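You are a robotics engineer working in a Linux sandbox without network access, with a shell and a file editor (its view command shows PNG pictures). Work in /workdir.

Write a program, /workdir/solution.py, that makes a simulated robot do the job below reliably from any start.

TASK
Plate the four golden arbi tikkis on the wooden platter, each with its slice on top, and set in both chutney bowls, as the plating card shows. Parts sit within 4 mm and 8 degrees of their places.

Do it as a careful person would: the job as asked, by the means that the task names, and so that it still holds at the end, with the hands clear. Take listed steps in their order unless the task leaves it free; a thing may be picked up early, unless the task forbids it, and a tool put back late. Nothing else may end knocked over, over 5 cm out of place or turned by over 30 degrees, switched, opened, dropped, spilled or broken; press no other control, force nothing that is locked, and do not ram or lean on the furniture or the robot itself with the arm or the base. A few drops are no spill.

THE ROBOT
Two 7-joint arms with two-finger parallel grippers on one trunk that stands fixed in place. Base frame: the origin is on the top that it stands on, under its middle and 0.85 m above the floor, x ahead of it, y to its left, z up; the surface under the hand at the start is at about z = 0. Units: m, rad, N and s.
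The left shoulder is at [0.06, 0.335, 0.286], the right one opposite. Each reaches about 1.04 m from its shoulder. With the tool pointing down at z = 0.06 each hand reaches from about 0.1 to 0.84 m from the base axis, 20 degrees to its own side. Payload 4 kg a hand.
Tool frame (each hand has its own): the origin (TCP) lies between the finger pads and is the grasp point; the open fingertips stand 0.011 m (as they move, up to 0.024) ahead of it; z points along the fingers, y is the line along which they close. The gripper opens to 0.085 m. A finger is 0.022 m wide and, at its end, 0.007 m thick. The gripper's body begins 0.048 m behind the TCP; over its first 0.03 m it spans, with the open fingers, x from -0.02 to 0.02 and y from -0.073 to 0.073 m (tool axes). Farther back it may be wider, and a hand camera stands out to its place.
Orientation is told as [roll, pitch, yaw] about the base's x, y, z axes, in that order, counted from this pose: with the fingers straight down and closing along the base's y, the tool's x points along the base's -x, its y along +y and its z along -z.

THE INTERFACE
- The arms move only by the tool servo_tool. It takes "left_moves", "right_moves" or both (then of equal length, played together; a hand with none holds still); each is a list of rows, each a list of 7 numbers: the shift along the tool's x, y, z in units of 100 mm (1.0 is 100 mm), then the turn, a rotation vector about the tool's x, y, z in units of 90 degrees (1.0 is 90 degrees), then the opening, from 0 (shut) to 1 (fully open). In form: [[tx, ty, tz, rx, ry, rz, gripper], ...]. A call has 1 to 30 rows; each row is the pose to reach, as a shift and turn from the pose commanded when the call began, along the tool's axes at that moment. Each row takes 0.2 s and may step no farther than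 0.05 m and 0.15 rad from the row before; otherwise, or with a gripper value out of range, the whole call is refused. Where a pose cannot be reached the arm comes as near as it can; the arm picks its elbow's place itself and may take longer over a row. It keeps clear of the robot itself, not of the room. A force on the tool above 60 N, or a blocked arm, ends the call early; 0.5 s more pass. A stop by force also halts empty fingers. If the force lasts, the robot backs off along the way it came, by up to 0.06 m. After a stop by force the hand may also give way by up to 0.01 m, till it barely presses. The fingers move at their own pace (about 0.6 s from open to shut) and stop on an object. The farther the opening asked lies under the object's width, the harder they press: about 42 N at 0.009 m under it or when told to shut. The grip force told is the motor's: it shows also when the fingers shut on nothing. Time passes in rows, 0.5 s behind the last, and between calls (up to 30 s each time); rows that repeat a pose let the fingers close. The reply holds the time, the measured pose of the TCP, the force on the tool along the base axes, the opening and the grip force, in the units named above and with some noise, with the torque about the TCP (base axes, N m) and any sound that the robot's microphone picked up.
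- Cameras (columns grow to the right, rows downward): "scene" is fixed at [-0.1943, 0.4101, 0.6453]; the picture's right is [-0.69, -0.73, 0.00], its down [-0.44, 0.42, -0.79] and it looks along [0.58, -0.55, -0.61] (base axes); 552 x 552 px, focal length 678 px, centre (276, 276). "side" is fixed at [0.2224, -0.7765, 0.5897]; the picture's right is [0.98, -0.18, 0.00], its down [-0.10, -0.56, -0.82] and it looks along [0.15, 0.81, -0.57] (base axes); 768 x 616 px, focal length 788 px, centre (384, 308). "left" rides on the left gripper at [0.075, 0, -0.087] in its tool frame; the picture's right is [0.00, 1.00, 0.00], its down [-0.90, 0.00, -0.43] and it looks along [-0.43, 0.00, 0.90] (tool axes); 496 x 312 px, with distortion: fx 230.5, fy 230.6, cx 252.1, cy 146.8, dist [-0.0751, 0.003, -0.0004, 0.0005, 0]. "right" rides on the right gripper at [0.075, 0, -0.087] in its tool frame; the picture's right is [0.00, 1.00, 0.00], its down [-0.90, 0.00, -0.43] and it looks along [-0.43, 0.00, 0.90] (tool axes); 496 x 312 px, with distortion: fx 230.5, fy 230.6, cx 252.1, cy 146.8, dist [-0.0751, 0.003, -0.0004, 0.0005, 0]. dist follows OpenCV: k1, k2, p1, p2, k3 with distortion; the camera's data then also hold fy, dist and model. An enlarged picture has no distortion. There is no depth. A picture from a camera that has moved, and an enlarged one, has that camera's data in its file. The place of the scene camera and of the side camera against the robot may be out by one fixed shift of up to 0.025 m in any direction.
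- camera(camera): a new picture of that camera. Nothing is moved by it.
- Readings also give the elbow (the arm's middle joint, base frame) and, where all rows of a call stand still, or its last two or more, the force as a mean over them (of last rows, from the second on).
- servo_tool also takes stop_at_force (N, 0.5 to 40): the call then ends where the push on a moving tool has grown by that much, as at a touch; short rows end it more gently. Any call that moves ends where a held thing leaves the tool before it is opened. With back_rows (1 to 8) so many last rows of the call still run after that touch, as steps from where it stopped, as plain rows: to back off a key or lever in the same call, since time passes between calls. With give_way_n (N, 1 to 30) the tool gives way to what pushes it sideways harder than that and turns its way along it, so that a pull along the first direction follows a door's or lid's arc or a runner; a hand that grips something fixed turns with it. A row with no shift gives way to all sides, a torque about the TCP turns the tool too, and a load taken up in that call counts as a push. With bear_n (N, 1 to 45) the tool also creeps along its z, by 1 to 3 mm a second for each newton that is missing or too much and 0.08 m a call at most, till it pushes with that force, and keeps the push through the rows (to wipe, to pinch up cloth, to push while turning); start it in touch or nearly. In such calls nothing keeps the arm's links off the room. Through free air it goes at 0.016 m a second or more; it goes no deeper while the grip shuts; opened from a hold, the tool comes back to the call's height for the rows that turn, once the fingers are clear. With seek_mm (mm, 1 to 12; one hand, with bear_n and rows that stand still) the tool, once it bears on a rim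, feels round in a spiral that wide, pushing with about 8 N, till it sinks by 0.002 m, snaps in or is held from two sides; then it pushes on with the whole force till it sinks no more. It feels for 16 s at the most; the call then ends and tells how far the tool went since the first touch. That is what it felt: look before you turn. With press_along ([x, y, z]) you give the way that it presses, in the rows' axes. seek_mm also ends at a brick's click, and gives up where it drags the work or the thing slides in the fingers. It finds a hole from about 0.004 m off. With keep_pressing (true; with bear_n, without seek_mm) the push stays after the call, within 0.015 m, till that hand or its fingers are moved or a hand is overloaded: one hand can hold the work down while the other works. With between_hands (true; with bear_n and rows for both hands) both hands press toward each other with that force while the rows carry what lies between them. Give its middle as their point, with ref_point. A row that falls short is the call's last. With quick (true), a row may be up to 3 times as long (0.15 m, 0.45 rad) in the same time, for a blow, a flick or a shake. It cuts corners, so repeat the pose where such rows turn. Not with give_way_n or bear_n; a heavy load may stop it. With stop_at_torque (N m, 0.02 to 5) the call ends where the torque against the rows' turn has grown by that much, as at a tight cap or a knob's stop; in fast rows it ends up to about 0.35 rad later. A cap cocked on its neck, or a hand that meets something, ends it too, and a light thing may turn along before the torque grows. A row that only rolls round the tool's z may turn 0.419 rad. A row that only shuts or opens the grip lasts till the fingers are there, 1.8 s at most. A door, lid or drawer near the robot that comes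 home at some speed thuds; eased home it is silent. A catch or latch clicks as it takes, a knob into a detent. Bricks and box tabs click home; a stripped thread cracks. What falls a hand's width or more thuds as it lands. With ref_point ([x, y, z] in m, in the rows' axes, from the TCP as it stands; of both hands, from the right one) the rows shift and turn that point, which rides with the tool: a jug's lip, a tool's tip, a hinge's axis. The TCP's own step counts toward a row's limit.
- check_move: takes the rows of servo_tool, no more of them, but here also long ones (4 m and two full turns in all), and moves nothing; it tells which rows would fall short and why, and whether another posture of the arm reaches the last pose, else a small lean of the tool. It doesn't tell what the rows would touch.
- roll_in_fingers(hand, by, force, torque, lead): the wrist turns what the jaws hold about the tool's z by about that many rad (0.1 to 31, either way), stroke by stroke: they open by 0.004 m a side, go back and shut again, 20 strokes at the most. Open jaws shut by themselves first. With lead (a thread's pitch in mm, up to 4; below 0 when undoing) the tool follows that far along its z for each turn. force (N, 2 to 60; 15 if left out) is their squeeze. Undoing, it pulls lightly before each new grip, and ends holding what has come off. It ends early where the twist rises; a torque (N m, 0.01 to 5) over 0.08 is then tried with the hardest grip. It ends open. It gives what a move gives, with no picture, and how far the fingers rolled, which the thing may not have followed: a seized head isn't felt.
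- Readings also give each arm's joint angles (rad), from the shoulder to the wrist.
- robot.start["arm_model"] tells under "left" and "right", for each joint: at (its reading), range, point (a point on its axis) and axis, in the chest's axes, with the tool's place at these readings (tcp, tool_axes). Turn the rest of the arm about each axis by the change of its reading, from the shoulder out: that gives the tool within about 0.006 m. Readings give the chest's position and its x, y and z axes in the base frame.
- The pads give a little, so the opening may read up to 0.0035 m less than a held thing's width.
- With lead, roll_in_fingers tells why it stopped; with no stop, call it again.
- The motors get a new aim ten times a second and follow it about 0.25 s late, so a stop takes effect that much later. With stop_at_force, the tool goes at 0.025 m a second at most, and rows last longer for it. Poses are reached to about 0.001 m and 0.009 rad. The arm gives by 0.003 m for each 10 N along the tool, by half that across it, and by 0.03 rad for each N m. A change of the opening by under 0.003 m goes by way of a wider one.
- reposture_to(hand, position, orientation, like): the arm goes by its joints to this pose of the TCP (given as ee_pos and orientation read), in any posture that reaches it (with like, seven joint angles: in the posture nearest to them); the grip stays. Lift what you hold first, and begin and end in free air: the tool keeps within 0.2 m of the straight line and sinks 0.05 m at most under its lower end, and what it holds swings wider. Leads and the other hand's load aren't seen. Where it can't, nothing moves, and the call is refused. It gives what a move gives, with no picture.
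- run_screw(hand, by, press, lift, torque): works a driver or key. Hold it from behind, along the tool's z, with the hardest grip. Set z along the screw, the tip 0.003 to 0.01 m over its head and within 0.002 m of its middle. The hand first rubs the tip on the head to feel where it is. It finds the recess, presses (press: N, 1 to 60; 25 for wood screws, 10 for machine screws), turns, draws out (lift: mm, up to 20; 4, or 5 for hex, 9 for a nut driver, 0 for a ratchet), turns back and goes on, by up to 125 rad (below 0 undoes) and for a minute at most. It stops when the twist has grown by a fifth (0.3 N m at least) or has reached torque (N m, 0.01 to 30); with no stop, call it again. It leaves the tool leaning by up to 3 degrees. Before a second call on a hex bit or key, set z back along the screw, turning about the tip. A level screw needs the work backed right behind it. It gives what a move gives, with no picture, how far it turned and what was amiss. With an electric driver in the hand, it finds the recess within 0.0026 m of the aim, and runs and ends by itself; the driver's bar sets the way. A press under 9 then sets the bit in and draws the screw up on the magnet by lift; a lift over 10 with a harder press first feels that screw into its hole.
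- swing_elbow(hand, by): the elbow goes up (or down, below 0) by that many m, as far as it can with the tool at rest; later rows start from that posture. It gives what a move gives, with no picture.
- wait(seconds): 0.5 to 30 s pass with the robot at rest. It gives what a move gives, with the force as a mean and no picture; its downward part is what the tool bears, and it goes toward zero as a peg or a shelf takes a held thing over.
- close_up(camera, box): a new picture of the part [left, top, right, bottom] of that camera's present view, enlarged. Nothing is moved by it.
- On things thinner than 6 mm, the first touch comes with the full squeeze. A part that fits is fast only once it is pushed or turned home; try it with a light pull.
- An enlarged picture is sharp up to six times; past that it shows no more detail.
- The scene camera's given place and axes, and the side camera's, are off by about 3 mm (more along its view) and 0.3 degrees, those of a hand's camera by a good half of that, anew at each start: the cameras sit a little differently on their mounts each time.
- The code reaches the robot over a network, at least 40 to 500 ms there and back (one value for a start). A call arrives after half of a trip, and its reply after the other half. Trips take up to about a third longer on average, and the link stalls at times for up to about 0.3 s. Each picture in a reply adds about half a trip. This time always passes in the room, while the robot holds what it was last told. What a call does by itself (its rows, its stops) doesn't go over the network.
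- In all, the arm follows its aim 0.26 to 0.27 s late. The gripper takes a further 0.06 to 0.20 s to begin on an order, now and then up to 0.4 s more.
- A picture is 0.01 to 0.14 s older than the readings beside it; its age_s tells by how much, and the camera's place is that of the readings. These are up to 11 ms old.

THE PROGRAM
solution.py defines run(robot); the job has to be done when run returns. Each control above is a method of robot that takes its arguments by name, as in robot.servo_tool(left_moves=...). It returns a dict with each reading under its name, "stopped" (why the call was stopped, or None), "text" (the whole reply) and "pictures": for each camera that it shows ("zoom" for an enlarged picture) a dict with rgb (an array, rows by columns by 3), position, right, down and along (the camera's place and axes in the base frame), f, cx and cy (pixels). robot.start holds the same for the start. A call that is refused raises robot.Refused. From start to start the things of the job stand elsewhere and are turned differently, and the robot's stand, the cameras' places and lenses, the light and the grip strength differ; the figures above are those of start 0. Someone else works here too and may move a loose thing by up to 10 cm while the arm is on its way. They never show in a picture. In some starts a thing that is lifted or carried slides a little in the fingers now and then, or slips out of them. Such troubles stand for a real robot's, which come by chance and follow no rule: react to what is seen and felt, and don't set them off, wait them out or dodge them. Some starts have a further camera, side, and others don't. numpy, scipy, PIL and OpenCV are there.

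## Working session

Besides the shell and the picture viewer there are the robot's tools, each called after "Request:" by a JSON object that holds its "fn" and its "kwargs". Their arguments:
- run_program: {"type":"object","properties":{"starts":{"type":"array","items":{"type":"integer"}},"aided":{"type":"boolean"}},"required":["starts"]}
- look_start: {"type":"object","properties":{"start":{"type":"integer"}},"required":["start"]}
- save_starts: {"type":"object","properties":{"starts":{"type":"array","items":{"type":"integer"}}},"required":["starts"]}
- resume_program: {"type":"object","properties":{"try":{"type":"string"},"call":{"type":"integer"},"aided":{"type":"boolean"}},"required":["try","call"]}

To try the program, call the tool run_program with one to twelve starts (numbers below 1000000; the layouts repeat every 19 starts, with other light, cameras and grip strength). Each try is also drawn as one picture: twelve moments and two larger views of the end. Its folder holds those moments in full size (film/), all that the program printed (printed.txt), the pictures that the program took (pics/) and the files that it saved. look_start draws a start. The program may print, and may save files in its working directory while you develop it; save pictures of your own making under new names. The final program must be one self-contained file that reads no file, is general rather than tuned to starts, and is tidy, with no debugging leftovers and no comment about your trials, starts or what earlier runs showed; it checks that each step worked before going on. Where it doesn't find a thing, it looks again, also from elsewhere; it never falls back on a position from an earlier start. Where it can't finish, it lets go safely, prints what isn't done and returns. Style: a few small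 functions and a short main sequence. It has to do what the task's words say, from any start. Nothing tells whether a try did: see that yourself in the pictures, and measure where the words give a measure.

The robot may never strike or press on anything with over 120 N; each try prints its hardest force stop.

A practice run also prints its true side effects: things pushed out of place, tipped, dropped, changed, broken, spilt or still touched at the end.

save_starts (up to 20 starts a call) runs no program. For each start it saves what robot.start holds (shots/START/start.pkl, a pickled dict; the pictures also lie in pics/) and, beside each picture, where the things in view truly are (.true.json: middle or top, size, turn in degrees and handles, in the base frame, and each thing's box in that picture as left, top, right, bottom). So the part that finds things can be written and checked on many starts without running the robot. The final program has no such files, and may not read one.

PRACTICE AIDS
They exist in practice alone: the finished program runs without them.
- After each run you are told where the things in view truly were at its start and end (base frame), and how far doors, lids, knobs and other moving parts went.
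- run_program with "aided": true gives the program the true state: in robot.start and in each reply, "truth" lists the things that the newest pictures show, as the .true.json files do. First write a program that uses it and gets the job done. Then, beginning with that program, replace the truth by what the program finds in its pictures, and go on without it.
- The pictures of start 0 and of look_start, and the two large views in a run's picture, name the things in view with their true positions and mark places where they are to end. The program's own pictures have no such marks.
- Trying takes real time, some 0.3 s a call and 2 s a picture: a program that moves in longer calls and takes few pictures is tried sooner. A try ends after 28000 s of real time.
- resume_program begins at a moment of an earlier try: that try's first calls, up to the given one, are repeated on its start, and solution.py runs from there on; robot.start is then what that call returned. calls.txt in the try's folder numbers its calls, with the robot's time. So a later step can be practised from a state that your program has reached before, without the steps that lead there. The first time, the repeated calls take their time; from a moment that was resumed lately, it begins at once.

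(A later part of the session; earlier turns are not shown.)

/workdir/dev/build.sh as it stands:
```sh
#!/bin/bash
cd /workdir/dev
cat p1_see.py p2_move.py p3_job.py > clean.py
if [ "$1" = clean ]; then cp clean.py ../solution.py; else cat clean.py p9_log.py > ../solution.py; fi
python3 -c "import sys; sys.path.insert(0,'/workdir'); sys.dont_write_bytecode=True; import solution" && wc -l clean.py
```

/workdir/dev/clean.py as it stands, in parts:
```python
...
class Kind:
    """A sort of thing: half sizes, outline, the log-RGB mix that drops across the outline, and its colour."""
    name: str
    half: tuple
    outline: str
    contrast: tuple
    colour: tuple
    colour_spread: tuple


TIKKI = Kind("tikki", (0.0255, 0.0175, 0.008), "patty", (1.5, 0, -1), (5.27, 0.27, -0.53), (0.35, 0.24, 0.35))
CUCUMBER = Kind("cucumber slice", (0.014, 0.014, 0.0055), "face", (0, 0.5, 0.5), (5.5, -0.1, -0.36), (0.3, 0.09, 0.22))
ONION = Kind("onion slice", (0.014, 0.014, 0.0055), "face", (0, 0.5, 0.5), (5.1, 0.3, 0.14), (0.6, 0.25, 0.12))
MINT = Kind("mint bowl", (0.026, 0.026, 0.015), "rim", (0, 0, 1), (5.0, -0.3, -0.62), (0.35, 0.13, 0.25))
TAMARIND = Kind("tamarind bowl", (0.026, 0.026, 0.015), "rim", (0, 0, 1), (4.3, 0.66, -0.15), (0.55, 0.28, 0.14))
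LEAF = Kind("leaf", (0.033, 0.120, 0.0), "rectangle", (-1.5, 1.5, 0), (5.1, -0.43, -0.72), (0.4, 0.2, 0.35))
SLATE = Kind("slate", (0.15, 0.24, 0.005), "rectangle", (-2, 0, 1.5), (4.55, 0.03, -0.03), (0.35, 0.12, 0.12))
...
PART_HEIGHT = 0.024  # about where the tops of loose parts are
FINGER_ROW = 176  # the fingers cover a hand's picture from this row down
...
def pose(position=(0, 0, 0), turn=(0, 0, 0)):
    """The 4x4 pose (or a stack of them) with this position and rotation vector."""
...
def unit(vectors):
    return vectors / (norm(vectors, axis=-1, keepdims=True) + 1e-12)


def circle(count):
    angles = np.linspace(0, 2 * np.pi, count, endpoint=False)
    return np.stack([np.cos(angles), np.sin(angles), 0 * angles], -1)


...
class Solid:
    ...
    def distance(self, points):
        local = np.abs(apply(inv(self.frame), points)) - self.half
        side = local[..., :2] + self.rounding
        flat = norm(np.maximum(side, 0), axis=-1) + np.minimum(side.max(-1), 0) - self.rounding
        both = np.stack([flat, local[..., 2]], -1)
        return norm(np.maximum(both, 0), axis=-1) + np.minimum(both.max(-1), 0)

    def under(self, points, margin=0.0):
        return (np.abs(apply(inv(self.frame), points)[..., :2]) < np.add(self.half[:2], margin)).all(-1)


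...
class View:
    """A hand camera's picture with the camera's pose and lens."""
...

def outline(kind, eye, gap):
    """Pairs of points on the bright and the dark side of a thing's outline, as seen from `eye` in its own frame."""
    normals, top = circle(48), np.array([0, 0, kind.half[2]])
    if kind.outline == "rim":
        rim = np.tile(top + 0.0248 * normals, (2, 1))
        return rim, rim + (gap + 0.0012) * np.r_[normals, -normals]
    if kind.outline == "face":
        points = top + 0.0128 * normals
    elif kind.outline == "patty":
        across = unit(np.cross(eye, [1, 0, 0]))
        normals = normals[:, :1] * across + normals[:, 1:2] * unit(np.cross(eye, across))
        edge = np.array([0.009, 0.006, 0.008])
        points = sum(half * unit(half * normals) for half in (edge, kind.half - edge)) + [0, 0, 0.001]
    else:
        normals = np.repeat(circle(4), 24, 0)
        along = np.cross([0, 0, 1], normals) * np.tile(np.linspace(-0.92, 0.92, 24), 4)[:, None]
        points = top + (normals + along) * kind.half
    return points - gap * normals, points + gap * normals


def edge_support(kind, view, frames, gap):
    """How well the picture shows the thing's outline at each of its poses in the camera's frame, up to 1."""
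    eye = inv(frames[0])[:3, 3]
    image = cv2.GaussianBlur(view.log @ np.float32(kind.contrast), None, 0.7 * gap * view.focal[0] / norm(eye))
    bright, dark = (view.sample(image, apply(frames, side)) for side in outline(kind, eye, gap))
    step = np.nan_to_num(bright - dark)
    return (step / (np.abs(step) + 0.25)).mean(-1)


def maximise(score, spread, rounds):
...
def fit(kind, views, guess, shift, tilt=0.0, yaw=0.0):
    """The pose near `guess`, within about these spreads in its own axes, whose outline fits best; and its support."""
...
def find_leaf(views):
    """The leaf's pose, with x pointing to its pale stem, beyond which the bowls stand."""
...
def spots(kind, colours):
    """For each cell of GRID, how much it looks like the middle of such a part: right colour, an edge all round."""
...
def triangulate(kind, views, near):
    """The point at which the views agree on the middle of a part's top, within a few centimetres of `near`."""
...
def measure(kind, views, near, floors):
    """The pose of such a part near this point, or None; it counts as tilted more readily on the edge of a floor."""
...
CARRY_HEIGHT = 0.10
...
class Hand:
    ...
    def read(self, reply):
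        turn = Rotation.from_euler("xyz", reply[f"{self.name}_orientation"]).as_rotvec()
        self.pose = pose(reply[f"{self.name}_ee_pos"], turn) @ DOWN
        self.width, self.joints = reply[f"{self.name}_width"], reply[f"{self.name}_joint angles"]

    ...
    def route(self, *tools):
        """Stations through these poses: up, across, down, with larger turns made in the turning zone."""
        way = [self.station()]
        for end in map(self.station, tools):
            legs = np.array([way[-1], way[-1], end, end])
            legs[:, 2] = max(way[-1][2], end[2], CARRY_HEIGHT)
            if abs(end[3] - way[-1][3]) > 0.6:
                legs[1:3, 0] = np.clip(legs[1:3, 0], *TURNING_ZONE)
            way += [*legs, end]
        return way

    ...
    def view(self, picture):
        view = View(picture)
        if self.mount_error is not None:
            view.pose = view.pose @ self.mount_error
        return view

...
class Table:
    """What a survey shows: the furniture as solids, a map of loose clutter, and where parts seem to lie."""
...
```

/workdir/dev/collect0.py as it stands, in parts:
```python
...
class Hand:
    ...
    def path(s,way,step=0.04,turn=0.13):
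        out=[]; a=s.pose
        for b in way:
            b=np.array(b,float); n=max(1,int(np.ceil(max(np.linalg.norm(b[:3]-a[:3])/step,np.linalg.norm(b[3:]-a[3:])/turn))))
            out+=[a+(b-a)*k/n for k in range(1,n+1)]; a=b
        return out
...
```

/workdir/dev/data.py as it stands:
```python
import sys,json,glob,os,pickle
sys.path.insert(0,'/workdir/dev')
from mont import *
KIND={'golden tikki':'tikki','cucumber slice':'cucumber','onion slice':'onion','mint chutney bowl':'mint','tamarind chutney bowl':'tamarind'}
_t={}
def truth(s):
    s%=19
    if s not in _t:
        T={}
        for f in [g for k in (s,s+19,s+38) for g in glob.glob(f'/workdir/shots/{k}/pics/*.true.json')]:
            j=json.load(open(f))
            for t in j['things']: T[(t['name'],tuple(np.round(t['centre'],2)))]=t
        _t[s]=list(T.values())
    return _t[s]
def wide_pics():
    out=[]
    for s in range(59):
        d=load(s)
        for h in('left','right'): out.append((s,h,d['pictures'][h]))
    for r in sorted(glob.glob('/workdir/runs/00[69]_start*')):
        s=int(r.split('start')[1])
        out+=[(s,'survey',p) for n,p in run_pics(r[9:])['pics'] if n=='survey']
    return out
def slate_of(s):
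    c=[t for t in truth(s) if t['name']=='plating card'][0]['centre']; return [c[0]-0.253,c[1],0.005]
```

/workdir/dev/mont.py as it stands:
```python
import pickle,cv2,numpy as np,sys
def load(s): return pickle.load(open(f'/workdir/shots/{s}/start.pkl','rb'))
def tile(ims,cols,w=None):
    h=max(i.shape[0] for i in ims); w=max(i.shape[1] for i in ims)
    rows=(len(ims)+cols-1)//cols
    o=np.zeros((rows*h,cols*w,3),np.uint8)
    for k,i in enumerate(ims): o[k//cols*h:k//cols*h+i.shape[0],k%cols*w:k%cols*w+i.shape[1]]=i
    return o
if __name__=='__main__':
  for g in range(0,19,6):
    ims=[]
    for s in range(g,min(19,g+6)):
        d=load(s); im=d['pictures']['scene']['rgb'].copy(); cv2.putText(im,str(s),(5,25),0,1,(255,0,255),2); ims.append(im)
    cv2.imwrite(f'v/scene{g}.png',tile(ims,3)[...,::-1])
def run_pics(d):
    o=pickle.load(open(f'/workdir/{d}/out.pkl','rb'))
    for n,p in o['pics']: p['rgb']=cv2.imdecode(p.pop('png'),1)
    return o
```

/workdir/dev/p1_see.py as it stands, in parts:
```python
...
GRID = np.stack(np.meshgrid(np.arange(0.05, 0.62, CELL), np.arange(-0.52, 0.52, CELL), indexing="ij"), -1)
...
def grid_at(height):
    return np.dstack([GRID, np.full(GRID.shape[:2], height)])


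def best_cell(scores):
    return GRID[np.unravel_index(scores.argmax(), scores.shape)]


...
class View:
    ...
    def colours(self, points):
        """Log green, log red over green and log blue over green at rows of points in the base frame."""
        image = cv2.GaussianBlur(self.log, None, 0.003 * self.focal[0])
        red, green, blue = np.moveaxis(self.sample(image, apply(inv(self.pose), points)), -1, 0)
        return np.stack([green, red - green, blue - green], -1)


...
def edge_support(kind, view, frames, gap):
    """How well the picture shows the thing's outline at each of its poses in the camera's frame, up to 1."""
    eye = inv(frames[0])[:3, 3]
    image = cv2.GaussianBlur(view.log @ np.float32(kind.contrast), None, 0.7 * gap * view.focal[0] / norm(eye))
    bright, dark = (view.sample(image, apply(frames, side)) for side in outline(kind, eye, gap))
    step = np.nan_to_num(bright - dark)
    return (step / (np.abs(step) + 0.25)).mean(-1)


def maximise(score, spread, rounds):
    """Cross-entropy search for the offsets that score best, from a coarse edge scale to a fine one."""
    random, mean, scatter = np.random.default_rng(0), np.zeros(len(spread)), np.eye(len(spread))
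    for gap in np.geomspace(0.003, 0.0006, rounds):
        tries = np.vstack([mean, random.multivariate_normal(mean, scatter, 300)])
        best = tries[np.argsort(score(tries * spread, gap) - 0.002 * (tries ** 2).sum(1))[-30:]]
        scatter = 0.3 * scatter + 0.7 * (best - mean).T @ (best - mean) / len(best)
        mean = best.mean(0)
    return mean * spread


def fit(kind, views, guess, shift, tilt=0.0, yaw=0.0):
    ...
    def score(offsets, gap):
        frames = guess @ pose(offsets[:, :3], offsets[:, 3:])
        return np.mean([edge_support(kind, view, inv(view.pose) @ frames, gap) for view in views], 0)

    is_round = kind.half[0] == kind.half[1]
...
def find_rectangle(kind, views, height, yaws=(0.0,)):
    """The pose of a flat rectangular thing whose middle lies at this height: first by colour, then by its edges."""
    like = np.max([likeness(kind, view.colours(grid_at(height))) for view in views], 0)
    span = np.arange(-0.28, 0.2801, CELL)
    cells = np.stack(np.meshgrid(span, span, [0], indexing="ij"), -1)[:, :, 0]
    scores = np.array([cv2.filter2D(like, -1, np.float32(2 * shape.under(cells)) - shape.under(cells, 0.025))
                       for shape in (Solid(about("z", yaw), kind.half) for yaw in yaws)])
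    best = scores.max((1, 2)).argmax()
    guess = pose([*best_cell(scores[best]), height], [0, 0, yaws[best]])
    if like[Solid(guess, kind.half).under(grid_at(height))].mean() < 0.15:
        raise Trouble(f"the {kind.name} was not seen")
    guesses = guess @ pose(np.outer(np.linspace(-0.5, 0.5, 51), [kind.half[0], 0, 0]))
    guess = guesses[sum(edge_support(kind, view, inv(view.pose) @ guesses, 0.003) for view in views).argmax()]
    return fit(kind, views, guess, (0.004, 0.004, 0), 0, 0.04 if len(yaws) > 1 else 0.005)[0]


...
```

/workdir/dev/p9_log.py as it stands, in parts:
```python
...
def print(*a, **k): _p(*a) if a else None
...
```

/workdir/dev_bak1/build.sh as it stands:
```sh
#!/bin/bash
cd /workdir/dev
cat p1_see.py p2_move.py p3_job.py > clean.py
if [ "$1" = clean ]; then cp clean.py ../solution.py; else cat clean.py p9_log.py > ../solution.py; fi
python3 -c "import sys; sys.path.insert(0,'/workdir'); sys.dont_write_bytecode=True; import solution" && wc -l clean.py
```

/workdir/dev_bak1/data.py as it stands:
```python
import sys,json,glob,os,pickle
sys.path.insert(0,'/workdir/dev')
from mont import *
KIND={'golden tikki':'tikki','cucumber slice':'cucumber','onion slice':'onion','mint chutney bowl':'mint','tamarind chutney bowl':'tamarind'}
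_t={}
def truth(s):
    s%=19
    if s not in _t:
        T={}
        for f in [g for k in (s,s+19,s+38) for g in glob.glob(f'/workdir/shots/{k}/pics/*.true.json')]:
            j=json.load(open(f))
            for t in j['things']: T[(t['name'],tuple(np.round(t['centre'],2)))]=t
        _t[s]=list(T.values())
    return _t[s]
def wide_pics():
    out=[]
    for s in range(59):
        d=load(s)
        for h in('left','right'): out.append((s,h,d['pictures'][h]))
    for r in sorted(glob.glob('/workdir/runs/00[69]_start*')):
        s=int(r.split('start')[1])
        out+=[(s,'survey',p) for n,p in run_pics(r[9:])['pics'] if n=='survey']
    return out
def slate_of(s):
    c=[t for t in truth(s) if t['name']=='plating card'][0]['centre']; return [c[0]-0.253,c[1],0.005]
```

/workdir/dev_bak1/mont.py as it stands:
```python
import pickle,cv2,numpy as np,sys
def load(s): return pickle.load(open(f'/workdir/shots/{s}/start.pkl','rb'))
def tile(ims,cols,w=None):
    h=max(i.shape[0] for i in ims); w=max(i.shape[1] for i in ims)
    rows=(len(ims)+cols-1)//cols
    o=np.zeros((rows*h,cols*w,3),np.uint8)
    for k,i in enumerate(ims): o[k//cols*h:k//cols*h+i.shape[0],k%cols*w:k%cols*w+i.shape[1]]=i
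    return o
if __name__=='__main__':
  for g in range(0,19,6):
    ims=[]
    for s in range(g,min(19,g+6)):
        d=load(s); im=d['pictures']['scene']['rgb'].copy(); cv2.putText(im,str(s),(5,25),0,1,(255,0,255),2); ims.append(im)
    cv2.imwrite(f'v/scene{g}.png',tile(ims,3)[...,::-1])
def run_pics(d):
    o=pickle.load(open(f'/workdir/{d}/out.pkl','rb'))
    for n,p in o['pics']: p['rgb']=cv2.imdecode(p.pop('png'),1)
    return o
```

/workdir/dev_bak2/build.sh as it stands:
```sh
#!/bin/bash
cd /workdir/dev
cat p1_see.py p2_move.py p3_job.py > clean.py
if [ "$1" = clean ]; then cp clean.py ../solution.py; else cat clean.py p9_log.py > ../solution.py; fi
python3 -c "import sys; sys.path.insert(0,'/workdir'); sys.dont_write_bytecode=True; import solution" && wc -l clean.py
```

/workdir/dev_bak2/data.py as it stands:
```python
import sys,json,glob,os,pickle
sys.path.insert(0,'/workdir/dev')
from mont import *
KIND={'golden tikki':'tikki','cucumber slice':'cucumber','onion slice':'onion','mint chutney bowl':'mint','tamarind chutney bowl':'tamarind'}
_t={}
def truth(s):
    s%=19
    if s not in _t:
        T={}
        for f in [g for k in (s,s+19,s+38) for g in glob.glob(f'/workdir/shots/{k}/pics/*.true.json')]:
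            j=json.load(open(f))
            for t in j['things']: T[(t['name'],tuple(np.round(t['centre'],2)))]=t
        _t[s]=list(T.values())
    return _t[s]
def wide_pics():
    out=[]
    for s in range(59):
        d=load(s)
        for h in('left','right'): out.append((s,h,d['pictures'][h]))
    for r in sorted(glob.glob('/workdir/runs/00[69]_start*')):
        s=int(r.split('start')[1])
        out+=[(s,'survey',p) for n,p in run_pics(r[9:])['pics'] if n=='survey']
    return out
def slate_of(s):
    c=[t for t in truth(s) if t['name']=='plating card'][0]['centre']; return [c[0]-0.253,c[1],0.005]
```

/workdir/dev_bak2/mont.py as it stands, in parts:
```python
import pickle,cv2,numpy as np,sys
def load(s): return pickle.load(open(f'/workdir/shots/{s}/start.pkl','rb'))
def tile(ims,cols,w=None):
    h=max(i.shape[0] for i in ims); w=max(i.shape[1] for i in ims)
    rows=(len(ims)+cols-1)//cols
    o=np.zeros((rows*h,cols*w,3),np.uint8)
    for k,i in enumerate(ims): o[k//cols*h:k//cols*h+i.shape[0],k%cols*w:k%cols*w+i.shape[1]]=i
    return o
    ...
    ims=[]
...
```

View /workdir/v/s.png

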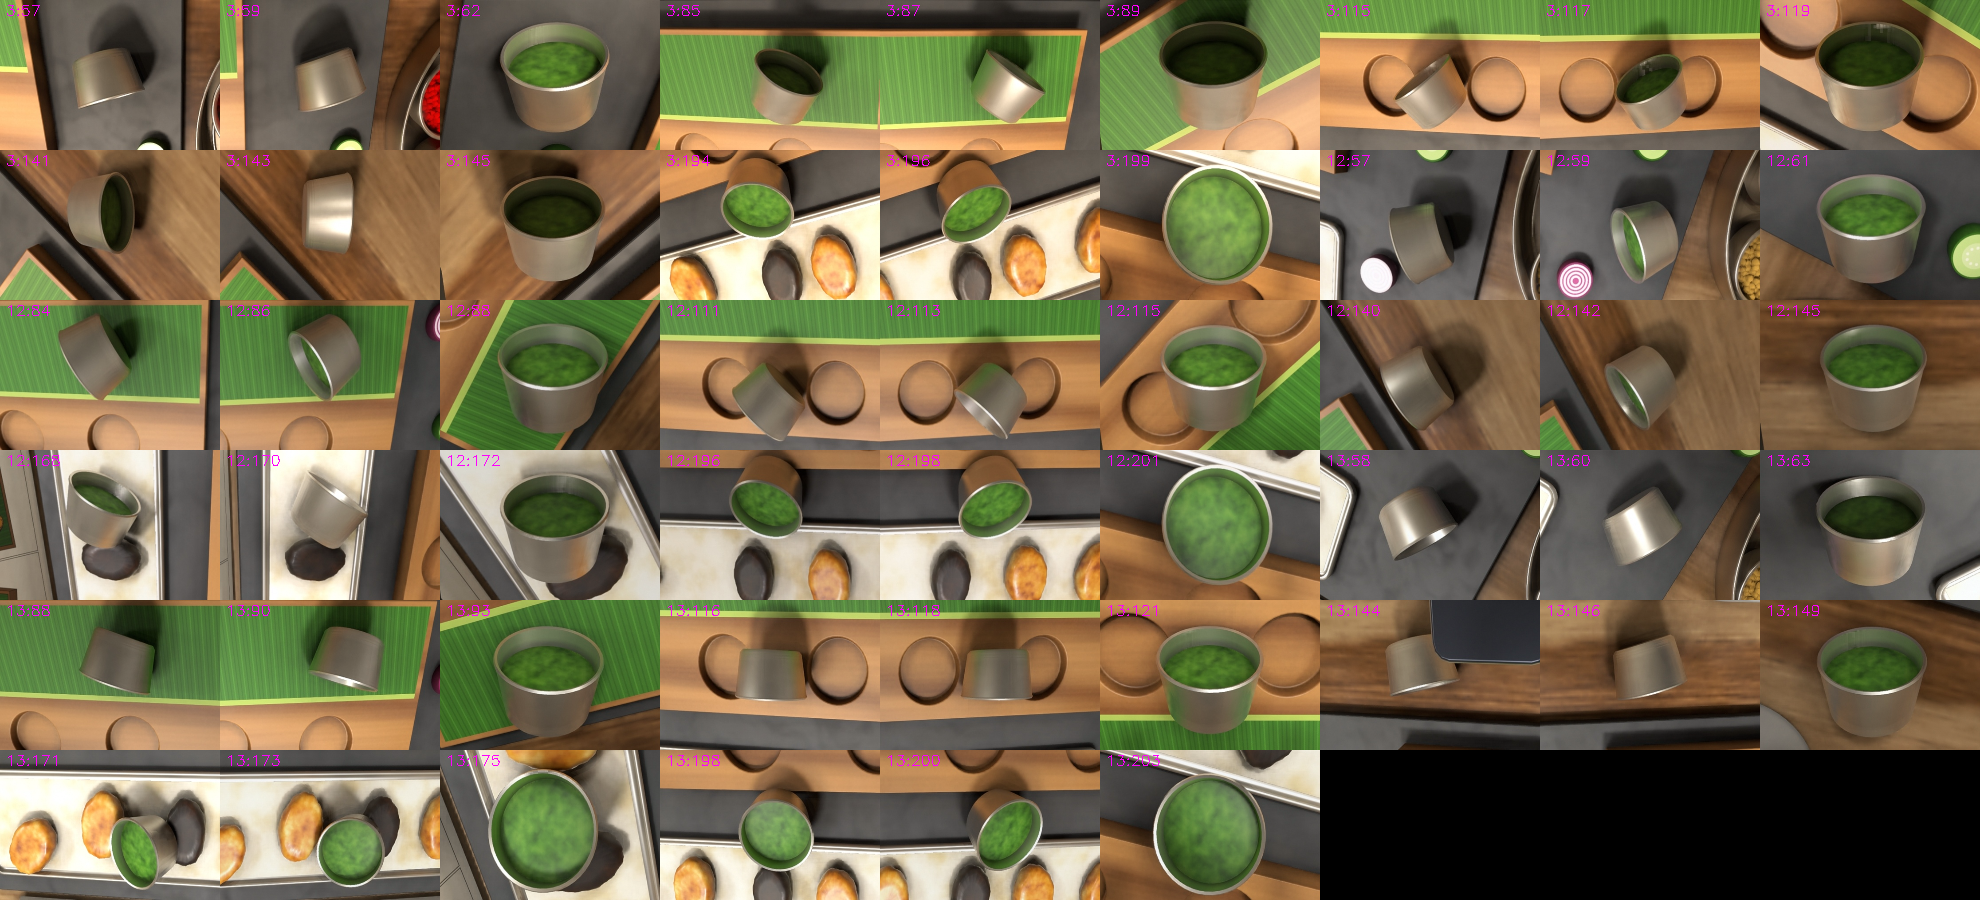

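```bash
cd /workdir/dev; python3 - <<'E'
def sub(f,a,b):
    s=open(f).read(); assert s.count(a)==1,(f,a,s.count(a)); open(f,'w').write(s.replace(a,b))
f='p1_see.py'
sub(f,'''    """A sort of thing: half sizes, outline, the log-RGB mix that drops across the outline, and its colour."""''','''    """A sort of thing: half sizes, outline, the log-RGB mix (or mixes) that steps across the outline, and its colour."""''')
sub(f,"    colour: tuple\n    colour_spread: tuple\n","    colour: tuple = ()\n    colour_spread: tuple = ()\n")
sub(f,'LEAF = Kind(','TOPPLED = Kind("toppled bowl", (0.026, 0.026, 0.015), "cup", ((0, 2.5, 0), (1, -2.5, -2.5), (0, 0, 2.5)))\nLEAF = Kind(')
sub(f,'''def outline(kind, eye, gap):''','''def cup_edges(eye):
    """Points along the edges of a bowl that are seen from `eye` in its own frame."""
    radius, taper, end = 0.0236, 0.16, np.copysign(0.015, eye[2])
    reach = np.arccos(np.clip((radius + taper * eye[2]) / norm(eye[:2]), -1, 1))
    corners = [(reach - 2 * np.pi, end), (reach, end), (reach, -end), (-reach, -end), (-reach, end)]
    angles, heights = np.vstack([np.linspace(*leg, endpoint=False) for leg in zip(corners, corners[1:], (32, 12, 16, 12))]).T
    spokes = (radius + taper * heights) * np.exp(1j * (angles + np.arctan2(eye[1], eye[0])))
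    return np.c_[spokes.real, spokes.imag, heights]


def outline(kind, eye, gap):''')
sub(f,'''    elif kind.outline == "patty":
''','''    elif kind.outline == "cup":
        points = cup_edges(eye)
        normals = unit(np.cross(unit(np.gradient(points, axis=0)), eye - points))
    elif kind.outline == "patty":
''')
sub(f,'''    step = np.nan_to_num(bright - dark)
''','''    step = np.nan_to_num(bright - dark)
    if step.ndim == 3:
        step = norm(step, axis=-1)
''')
s=open(f).read()+'''

def measure_toppled(views, near):
    """The pose of a bowl that leans far over or lies on its side near this point, and its support."""
    guesses = [pose(near, tilt * way) for tilt, count in ((0.7, 6), (1.4, 12)) for way in circle(count)]
    found = [fit(TOPPLED, views, guess, (0.01, 0.01, 0.01), 0.2) for guess in guesses]
    return max(found, key=lambda each: each[1])
'''
open(f,'w').write(s)
sub('p2_move.py',"            legs[:, 2] = max(way[-1][2], end[2], CARRY_HEIGHT)\n","            legs[:, 2] = np.maximum(legs[:, 2], CARRY_HEIGHT)\n")
E
./build.sh; cat > ev_top.py <<'E'
import sys,re,time; from mont import *
import clean as S
from clean import *
np.set_printoptions(precision=1,suppress=True,linewidth=200)
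def mount(r):
    v=np.array(re.search(r'mount \[(.*?)\]',open(f'/workdir/runs/{r}/log.txt').read()).group(1).split(),float); return pose(v[:3]/1000,np.radians(v[3:]))
def cases():
    for r in ('019_start3','019_start12','019_start13'):
        o=run_pics('runs/'+r); M=mount(r); first=[]; cur=[]; looks=[]
        def V(p,cut=False):
            v=View({**p,'rgb':p['rgb'][:FINGER_ROW]} if cut else p); v.pose=v.pose@M; return v
        for n,p in o['pics']:
            if n=='survey':
                (first if p['lay'] is None else cur).append(V(p,True)); looks=[]
            elif n=='_lay' and p['lay'] is not None:
                looks.append(V(p))
                if len(looks)==2:
                    t=[t for t in p['truth'] if t['name'][:4]=='mint']
                    if t: yield r,p['call'],first,cur[-4:],list(looks),t[0],p['lay']
if __name__=='__main__':
  rng=np.random.default_rng(0)
  for r,c,first,cur,looks,t,lay in cases():
    near=np.r_[t['centre'][:2]+rng.normal(0,0.008,2),0.037]; t0=time.time()
    T,s=measure_toppled(looks,near); t1=time.time()-t0
    m=measure(MINT,looks,near*[1,1,0]+[0,0,0.024+0.015],[])
    print(r[9:],c,'true tilt',t['tilt'],'| tilt',np.degrees(np.arccos(T[2,2])).round(),'err',(T[:3,3]-t['centre'])*1000,'axis err',np.degrees(np.arccos(T[:3,2]@lay[:3,2])).round(),round(s,2),f'{t1:.1f}s','| measure',None if m is None else (np.degrees(np.arccos(m[2,2])).round(),(m[:3,3]-t['centre'])*1000),flush=True)
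E
export MALLOC_TRIM_THRESHOLD_=1000000000 MALLOC_MMAP_THRESHOLD_=1000000000; python3 ev_top.py
```

```text
838 clean.py
3 59 true tilt 80 | tilt 81.0 err [-0.5 -0.8 -0.3] axis err 1.0 0.61 8.2s | measure None
3 87 true tilt 80 | tilt 80.0 err [-1.2 -0.6 -0.5] axis err 2.0 0.74 7.5s | measure None
3 117 true tilt 80 | tilt 81.0 err [-0.4 -0.9 -0.7] axis err 2.0 0.68 7.0s | measure None
3 143 true tilt 80 | tilt 80.0 err [-0.1 -0.5 -0.9] axis err 1.0 0.69 7.5s | measure None
3 169 true tilt 0 | tilt 22.0 err [-1.  -1.6 16. ] axis err 67.0 0.67 7.4s | measure None
3 196 true tilt 38 | tilt 43.0 err [-1.4 -0.  -1.2] axis err 40.0 0.72 7.1s | measure (np.float64(37.0), array([-0.8, -0.3, -1. ]))
12 59 true tilt 81 | tilt 81.0 err [ 0.1  0.1 -0.1] axis err 1.0 0.65 7.2s | measure None
12 86 true tilt 81 | tilt 80.0 err [-0.3 -0.7  0.3] axis err 1.0 0.77 7.0s | measure None
12 113 true tilt 80 | tilt 80.0 err [ 0.2 -0.8 -1. ] axis err 1.0 0.64 7.9s | measure None
12 142 true tilt 80 | tilt 79.0 err [ 0.6 -0.4 -0. ] axis err 2.0 0.64 8.5s | measure None
12 170 true tilt 80 | tilt 30.0 err [  1.   29.2 -18.3] axis err 58.0 0.56 8.0s | measure None
12 198 true tilt 37 | tilt 43.0 err [-1.1 -0.  -0. ] axis err 40.0 0.7 8.3s | measure (np.float64(36.0), array([-0.1,  0. , -0.7]))
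12 230 true tilt 0 | tilt 3.0 err [-0.1 -0.1  1. ] axis err 80.0 0.82 7.6s | measure (np.float64(0.0), array([-0. , -0.3, -0.4]))
13 60 true tilt 81 | tilt 81.0 err [-0.8  0.8 -0.1] axis err 0.0 0.57 9.2s | measure None
13 90 true tilt 81 | tilt 81.0 err [-0.3  1.  -0.2] axis err 3.0 0.77 9.9s | measure None
13 118 true tilt 81 | tilt 82.0 err [-0.3  0.9  0. ] axis err 2.0 0.64 9.5s | measure None
13 146 true tilt 80 | tilt 81.0 err [-0.5  0.4 -0. ] axis err 1.0 0.62 9.3s | measure None
13 173 true tilt 31 | tilt 27.0 err [  6.9   1.  -12.9] axis err 67.0 0.69 10.0s | measure (np.float64(29.0), array([-0.4, -0.1, -0.6]))
13 200 true tilt 20 | tilt 23.0 err [ 5.8  0.1 -8.9] axis err 103.0 0.69 11.5s | measure (np.float64(19.0), array([-0. ,  0.7, -0.6]))
13 230 true tilt 0 | tilt 1.0 err [-0.6 -0.   0.5] axis err 82.0 0.8 12.1s | measure (np.float64(0.0), array([-0.4, -0. , -0.2]))
13 257 true tilt 0 | tilt 0.0 err [-0.2 -0.  -0.2] axis err 81.0 0.76 11.7s | measure (np.float64(0.0), array([-0.3, -0. , -0.6]))
13 284 true tilt 0 | tilt 1.0 err [-0.4 -0.  -0.1] axis err 82.0 0.74 10.7s | measure (np.float64(0.0), array([-0.2, -0.2, -0.3]))
13 310 true tilt 0 | tilt 6.0 err [ 0.8  0.8 -6.1] axis err 87.0 0.74 11.2s | measure (np.float64(0.0), array([ 0.2,  0.1, -0.5]))
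```

```bash
cd /workdir/dev; python3 - <<'E'
def sub(f,a,b):
    s=open(f).read(); assert s.count(a)==1,(f,a,s.count(a)); open(f,'w').write(s.replace(a,b))
f='p1_see.py'
s=open(f).read(); s=s[:s.index('def measure_toppled')]+'''def measure_toppled(views, near):
    """The pose of a bowl near this point, however far it leans over, and its support."""
    steps = np.linspace(-0.02, 0.02, 9)
    points, guesses = near + np.array(list(product(steps, steps, steps[1:]))), []
    for turn in [tilt * way for tilt, count in ((0, 1), (0.45, 6), (0.9, 12), (1.4, 24)) for way in circle(count)]:
        scores = support_in(TOPPLED, views, pose(points, turn), 0.003)
        guesses.append((pose(points[scores.argmax()], turn), scores.max()))
    guesses.sort(key=lambda guess: -guess[1])
    return max((fit(TOPPLED, views, guess, (0.004,) * 3, 0.15) for guess, _ in guesses[:10]), key=lambda found: found[1])
'''
open(f,'w').write(s)
sub(f,"    eye = inv(frames[0])[:3, 3]\n","    eye = inv(frames[len(frames) // 2])[:3, 3]\n")
sub(f,"        tries = np.vstack([mean, random.multivariate_normal(mean, scatter, 300)])\n","        tries = np.insert(random.multivariate_normal(mean, scatter, 300), 150, mean, 0)\n")
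sub(f,'''def maximise(score''','''def support_in(kind, views, frames, gap):
    return np.mean([edge_support(kind, view, inv(view.pose) @ frames, gap) for view in views], 0)


def maximise(score''')
sub(f,'''        frames = guess @ pose(offsets[:, :3], offsets[:, 3:])
        return np.mean([edge_support(kind, view, inv(view.pose) @ frames, gap) for view in views], 0)
''','''        return support_in(kind, views, guess @ pose(offsets[:, :3], offsets[:, 3:]), gap)
''')
sub(f,"guesses[sum(edge_support(kind, view, inv(view.pose) @ guesses, 0.003) for view in views).argmax()]","guesses[support_in(kind, views, guesses, 0.003).argmax()]")
sub(f,"        step = norm(step, axis=-1)\n","        step = 2 * (step ** 2).sum(-1)\n")
E
./build.sh; cat > ev_top2.py <<'E'
from ev_top import *
def novelty(new,old):
    cells=grid_at(0.03); W=np.float32([2,3,3])
    before=np.array([v.colours(cells) for v in old])
    ch=[np.fmin.reduce(norm((v.colours(cells)-before)*W,axis=-1)) for v in new]
    ch=np.minimum(ch,1)
    import warnings; warnings.simplefilter('ignore')
    return cv2.GaussianBlur(np.nan_to_num(np.nanmean(ch,0)),None,6)
ims=[]
for r,c,first,cur,looks,t,lay in cases():
    n=novelty(cur,first); ims.append(np.uint8(np.dstack([n[::2,::2]]*3)*255)); pk=[]
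    for k in range(4):
        p=best_cell(n); pk.append((p,n.max())); n=n*(norm(GRID-p,axis=-1)>0.04)
    k=int(np.argmin([norm(p-t['centre'][:2]) for p,_ in pk])); near=np.r_[pk[k][0],0.03]; t0=time.time()
    T,s=measure_toppled(looks,near); t1=time.time()-t0
    print(r[9:],c,'rank',k,np.array([100*v for _,v in pk]).astype(int),(pk[k][0]-t['centre'][:2])*1000,'tilt',t['tilt'],np.degrees(np.arccos(T[2,2])).round(),'err',(T[:3,3]-t['centre'])*1000,round(s,2),f'{t1:.1f}s',flush=True)
cv2.imwrite('/workdir/v/s.png',tile(ims,6))
E
export MALLOC_TRIM_THRESHOLD_=1000000000 MALLOC_MMAP_THRESHOLD_=1000000000; python3 ev_top2.py
```

```text
845 clean.py
3 59 rank 1 [94 62 47 45] [-21.   3.] tilt 80 81.0 err [-0.5 -0.8 -0.4] 0.55 8.3s
3 87 rank 0 [96 94 55 48] [-11.   5.] tilt 80 81.0 err [-1.3 -0.7 -0.4] 0.78 6.7s
3 117 rank 1 [94 85 57 55] [-12.   0.] tilt 80 81.0 err [-0.3 -1.1 -1.1] 0.66 6.1s
3 143 rank 1 [94 91 50 44] [-3.  8.] tilt 80 80.0 err [-0.1 -0.6 -0.9] 0.7 5.9s
3 169 rank 1 [94 94 69 54] [-2. -6.] tilt 0 11.0 err [-1.3 -0.2 14. ] 0.71 5.9s
3 196 rank 0 [96 94 72 60] [-1.  1.] tilt 38 42.0 err [-1.5 -0.2 -0.4] 0.73 7.2s
12 59 rank 1 [93 74 56 47] [-2.  1.] tilt 81 81.0 err [ 0.1  0.2 -0.2] 0.62 7.5s
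12 86 rank 0 [93 93 57 53] [-10.   2.] tilt 81 80.0 err [-0.3 -0.6  0.4] 0.83 7.5s
12 113 rank 0 [93 92 53 51] [-11.   0.] tilt 80 80.0 err [ 0.2 -0.7 -0.8] 0.6 8.3s
12 142 rank 1 [93 80 54 47] [8. 0.] tilt 80 79.0 err [ 0.4 -0.5  0. ] 0.61 6.8s
12 170 rank 1 [93 81 56 53] [-12.   3.] tilt 80 30.0 err [  1.1  29.  -17.6] 0.53 6.4s
12 198 rank 0 [94 93 53 45] [-1.  1.] tilt 37 43.0 err [-1.   0.1 -0.2] 0.7 6.4s
12 230 rank 0 [98 93 89 83] [-3.  6.] tilt 0 3.0 err [-0.1 -0.1  1. ] 0.9 7.5s
13 60 rank 1 [96 71 65 55] [1. 1.] tilt 81 81.0 err [-0.8  0.8 -0.2] 0.5 7.0s
13 90 rank 1 [95 94 68 66] [-12.   2.] tilt 81 81.0 err [-0.4  0.6  0.1] 0.81 5.8s
13 118 rank 1 [96 89 65 57] [-11.   7.] tilt 81 83.0 err [-0.4  0.8  0.1] 0.62 6.9s
13 146 rank 1 [95 87 64 62] [9. 3.] tilt 80 32.0 err [11.5 -2.4  2.8] 0.52 6.6s
13 173 rank 1 [95 89 65 58] [-3. -8.] tilt 31 26.0 err [  6.8   1.3 -13.5] 0.7 7.0s
13 200 rank 1 [96 93 69 69] [-4.  5.] tilt 20 22.0 err [ 5.9  0.  -9.7] 0.68 8.1s
13 230 rank 0 [94 94 91 86] [3. 1.] tilt 0 2.0 err [-0.8 -0.1  0.7] 0.86 7.7s
13 257 rank 1 [71 66 61 54] [ 5. 15.] tilt 0 0.0 err [-0.3 -0.  -0.2] 0.81 8.4s
13 284 rank 3 [95 71 63 61] [11. -8.] tilt 0 1.0 err [-0.5 -0.   0.1] 0.77 7.9s
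13 310 rank 1 [95 91 60 59] [-3. -7.] tilt 0 7.0 err [ 0.2  0.  -3.2] 0.78 8.4s
```

View /workdir/v/s.png

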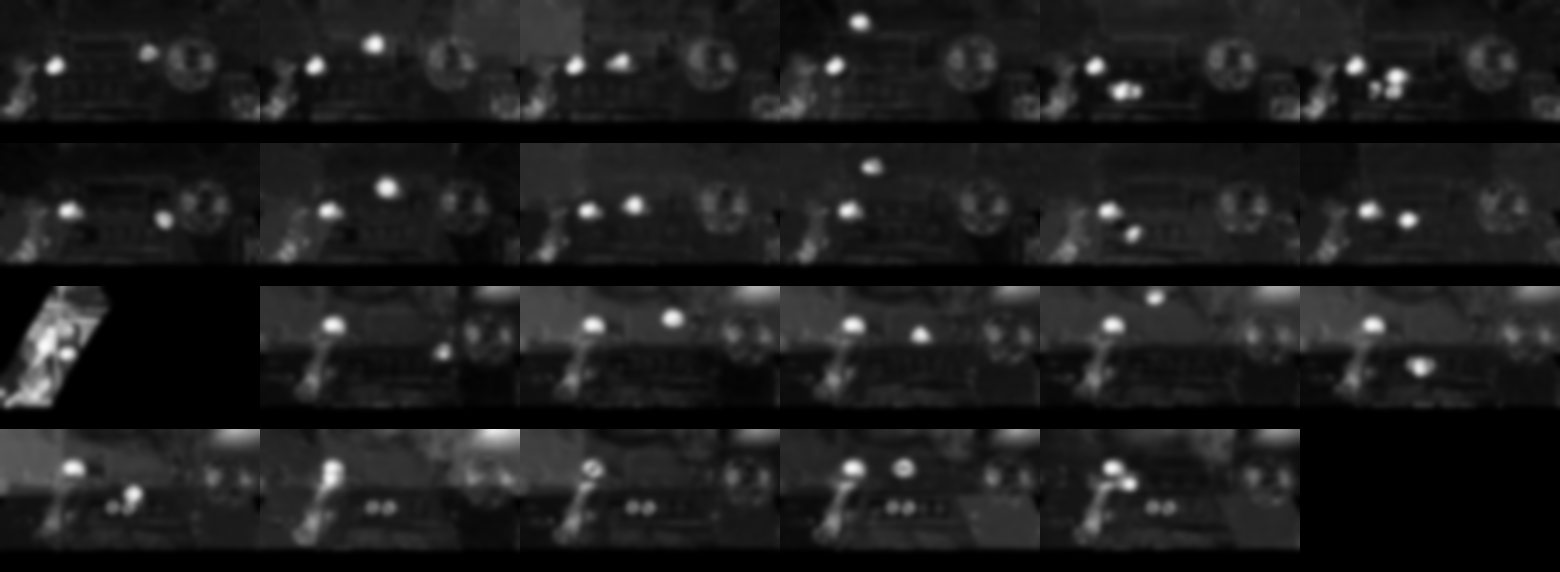

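```bash
cd /workdir/dev; export MALLOC_TRIM_THRESHOLD_=1000000000 MALLOC_MMAP_THRESHOLD_=1000000000; cat > ev_lead.py <<'E'
import glob,os
from ev_top import *
from data import truth
def surveys(r):
    o=run_pics('runs/'+r); vs=[View({**p,'rgb':p['rgb'][:FINGER_ROW]}) for n,p in o['pics'] if n=='survey']
    return [vs[i:i+4] for i in range(0,len(vs)-3,4)]
NAME={TIKKI:'golden',CUCUMBER:'cucum',ONION:'onion',MINT:'mint',TAMARIND:'tamar'}
if __name__=='__main__':
  for r in sorted(os.path.basename(d) for d in glob.glob('/workdir/runs/01[3789]_*')):
    s=int(r.split('start')[1]); views=surveys(r)[0]; T=Table(views,find_leaf(views)); cells=grid_at(PART_HEIGHT); out=r[4:]
    for k in (TIKKI,CUCUMBER,ONION,MINT,TAMARIND):
        sc=np.max([spots(k,v.colours(cells)) for v in views],0)*(T.slate.under(cells,0.22)&(T.card.distance(cells)>0))
        tr=[]
        for t in truth(s):
            if NAME[k] in t['name']: m=norm(GRID-t['centre'][:2],axis=-1); tr.append(sc[m<0.02].max()); sc=sc*(m>0.035)
        p=best_cell(sc); on=T.slate.under(cells)&~T.platter.under(cells,0.01)
        out+=f" | {k.name[:3]} {min(tr):.2f} f{sc.max():.2f} fs{(sc*on).max():.2f}"
    print(out,flush=True)
E
python3 ev_lead.py; python3 - <<'E'
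from ev_lead import *
import warnings; warnings.simplefilter('ignore')
def novelty(new,old):
    cells=grid_at(0.03); W=np.float32([2,3,3])
    before=np.array([v.colours(cells) for v in old])
    ch=np.minimum([np.fmin.reduce(norm((v.colours(cells)-before)*W,axis=-1)) for v in new],1)
    return cv2.GaussianBlur(np.nan_to_num(np.nanmean(ch,0)),None,6)
S_=surveys('013_start0')
for cur in S_[1:5]:
    n=novelty(cur,S_[0]); pk=[]
    for k in range(6):
        p=best_cell(n); pk.append(f'{p*1000}{n.max():.2f}'); n=n*(norm(GRID-p,axis=-1)>0.04)
    print(*pk)
for r,c,first,cur,looks,t,lay in cases():
    if c==169:
        print([fit(MINT,[v],pose(t['centre']),(0.001,0.001,0.001))[1] for v in looks],triangulate(MINT,looks,np.r_[t['centre'][:2],0.024])*1000,t['centre'],measure(MINT,looks,np.r_[t['centre'][:2],0.024],[]))
E
```

```text
start0 | tik 0.65 f0.36 fs0.18 | cuc 0.87 f0.15 fs0.15 | oni 0.58 f0.11 fs0.11 | min 0.88 f0.25 fs0.10 | tam 0.91 f0.28 fs0.12
start15 | tik 0.61 f0.46 fs0.25 | cuc 0.59 f0.11 fs0.11 | oni 0.61 f0.19 fs0.17 | min 0.72 f0.19 fs0.11 | tam 0.49 f0.34 fs0.06
start0 | tik 0.66 f0.37 fs0.18 | cuc 0.87 f0.15 fs0.15 | oni 0.58 f0.11 fs0.11 | min 0.87 f0.25 fs0.10 | tam 0.91 f0.25 fs0.12
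start17 | tik 0.64 f0.42 fs0.24 | cuc 0.86 f0.21 fs0.16 | oni 0.84 f0.11 fs0.08 | min 0.85 f0.26 fs0.08 | tam 0.90 f0.31 fs0.25
start9 | tik 0.77 f0.34 fs0.20 | cuc 0.74 f0.10 fs0.10 | oni 0.94 f0.12 fs0.12 | min 0.84 f0.30 fs0.09 | tam 0.52 f0.31 fs0.11
start21 | tik 0.65 f0.36 fs0.23 | cuc 0.67 f0.11 fs0.11 | oni 0.94 f0.13 fs0.09 | min 0.84 f0.23 fs0.07 | tam 0.78 f0.27 fs0.19
start23 | tik 0.49 f0.40 fs0.22 | cuc 0.78 f0.10 fs0.10 | oni 0.88 f0.11 fs0.11 | min 0.88 f0.30 fs0.09 | tam 0.91 f0.27 fs0.14
start26 | tik 0.36 f0.43 fs0.21 | cuc 0.45 f0.25 fs0.25 | oni 0.75 f0.11 fs0.11 | min 0.84 f0.21 fs0.09 | tam 0.76 f0.32 fs0.11
start29 | tik 0.42 f0.46 fs0.32 | cuc 0.56 f0.18 fs0.18 | oni 0.54 f0.09 fs0.09 | min 0.72 f0.26 fs0.04 | tam 0.88 f0.34 fs0.18
start33 | tik 0.64 f0.40 fs0.28 | cuc 0.74 f0.13 fs0.13 | oni 0.74 f0.12 fs0.11 | min 0.84 f0.26 fs0.07 | tam 0.78 f0.25 fs0.11
start37 | tik 0.43 f0.43 fs0.29 | cuc 0.72 f0.12 fs0.12 | oni 0.88 f0.10 fs0.08 | min 0.84 f0.25 fs0.09 | tam 0.85 f0.26 fs0.12
start12 | tik 0.62 f0.40 fs0.27 | cuc 0.79 f0.10 fs0.09 | oni 0.91 f0.13 fs0.13 | min 0.90 f0.27 fs0.08 | tam 0.93 f0.28 fs0.21
start13 | tik 0.70 f0.42 fs0.23 | cuc 0.80 f0.25 fs0.11 | oni 0.87 f0.13 fs0.10 | min 0.80 f0.25 fs0.10 | tam 0.85 f0.30 fs0.16
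start3 | tik 0.39 f0.44 fs0.31 | cuc 0.53 f0.15 fs0.15 | oni 0.69 f0.10 fs0.10 | min 0.68 f0.23 fs0.08 | tam 0.85 f0.26 fs0.18
[ 258. -322.]0.98 [300. -18.]0.97 [ 192. -246.]0.88 [ 142. -234.]0.79 [ 222. -304.]0.65 [ 442. -342.]0.64
[ 256. -320.]0.99 [298. -18.]0.97 [ 452. -348.]0.88 [ 192. -248.]0.88 [ 486. -370.]0.87 [ 416. -294.]0.85
[ 258. -324.]0.98 [296. -16.]0.96 [ 192. -248.]0.88 [448. 518.]0.81 [318. 346.]0.80 [270. 258.]0.79
[ 256. -320.]0.98 [298. -18.]0.97 [ 192. -248.]0.88 [318. 346.]0.81 [ 416. -294.]0.80 [ 142. -236.]0.78
[np.float32(0.42459023), np.float32(0.37827554)] [ 416.6 -192.6   31.9] [0.418, -0.194, 0.029] None
```

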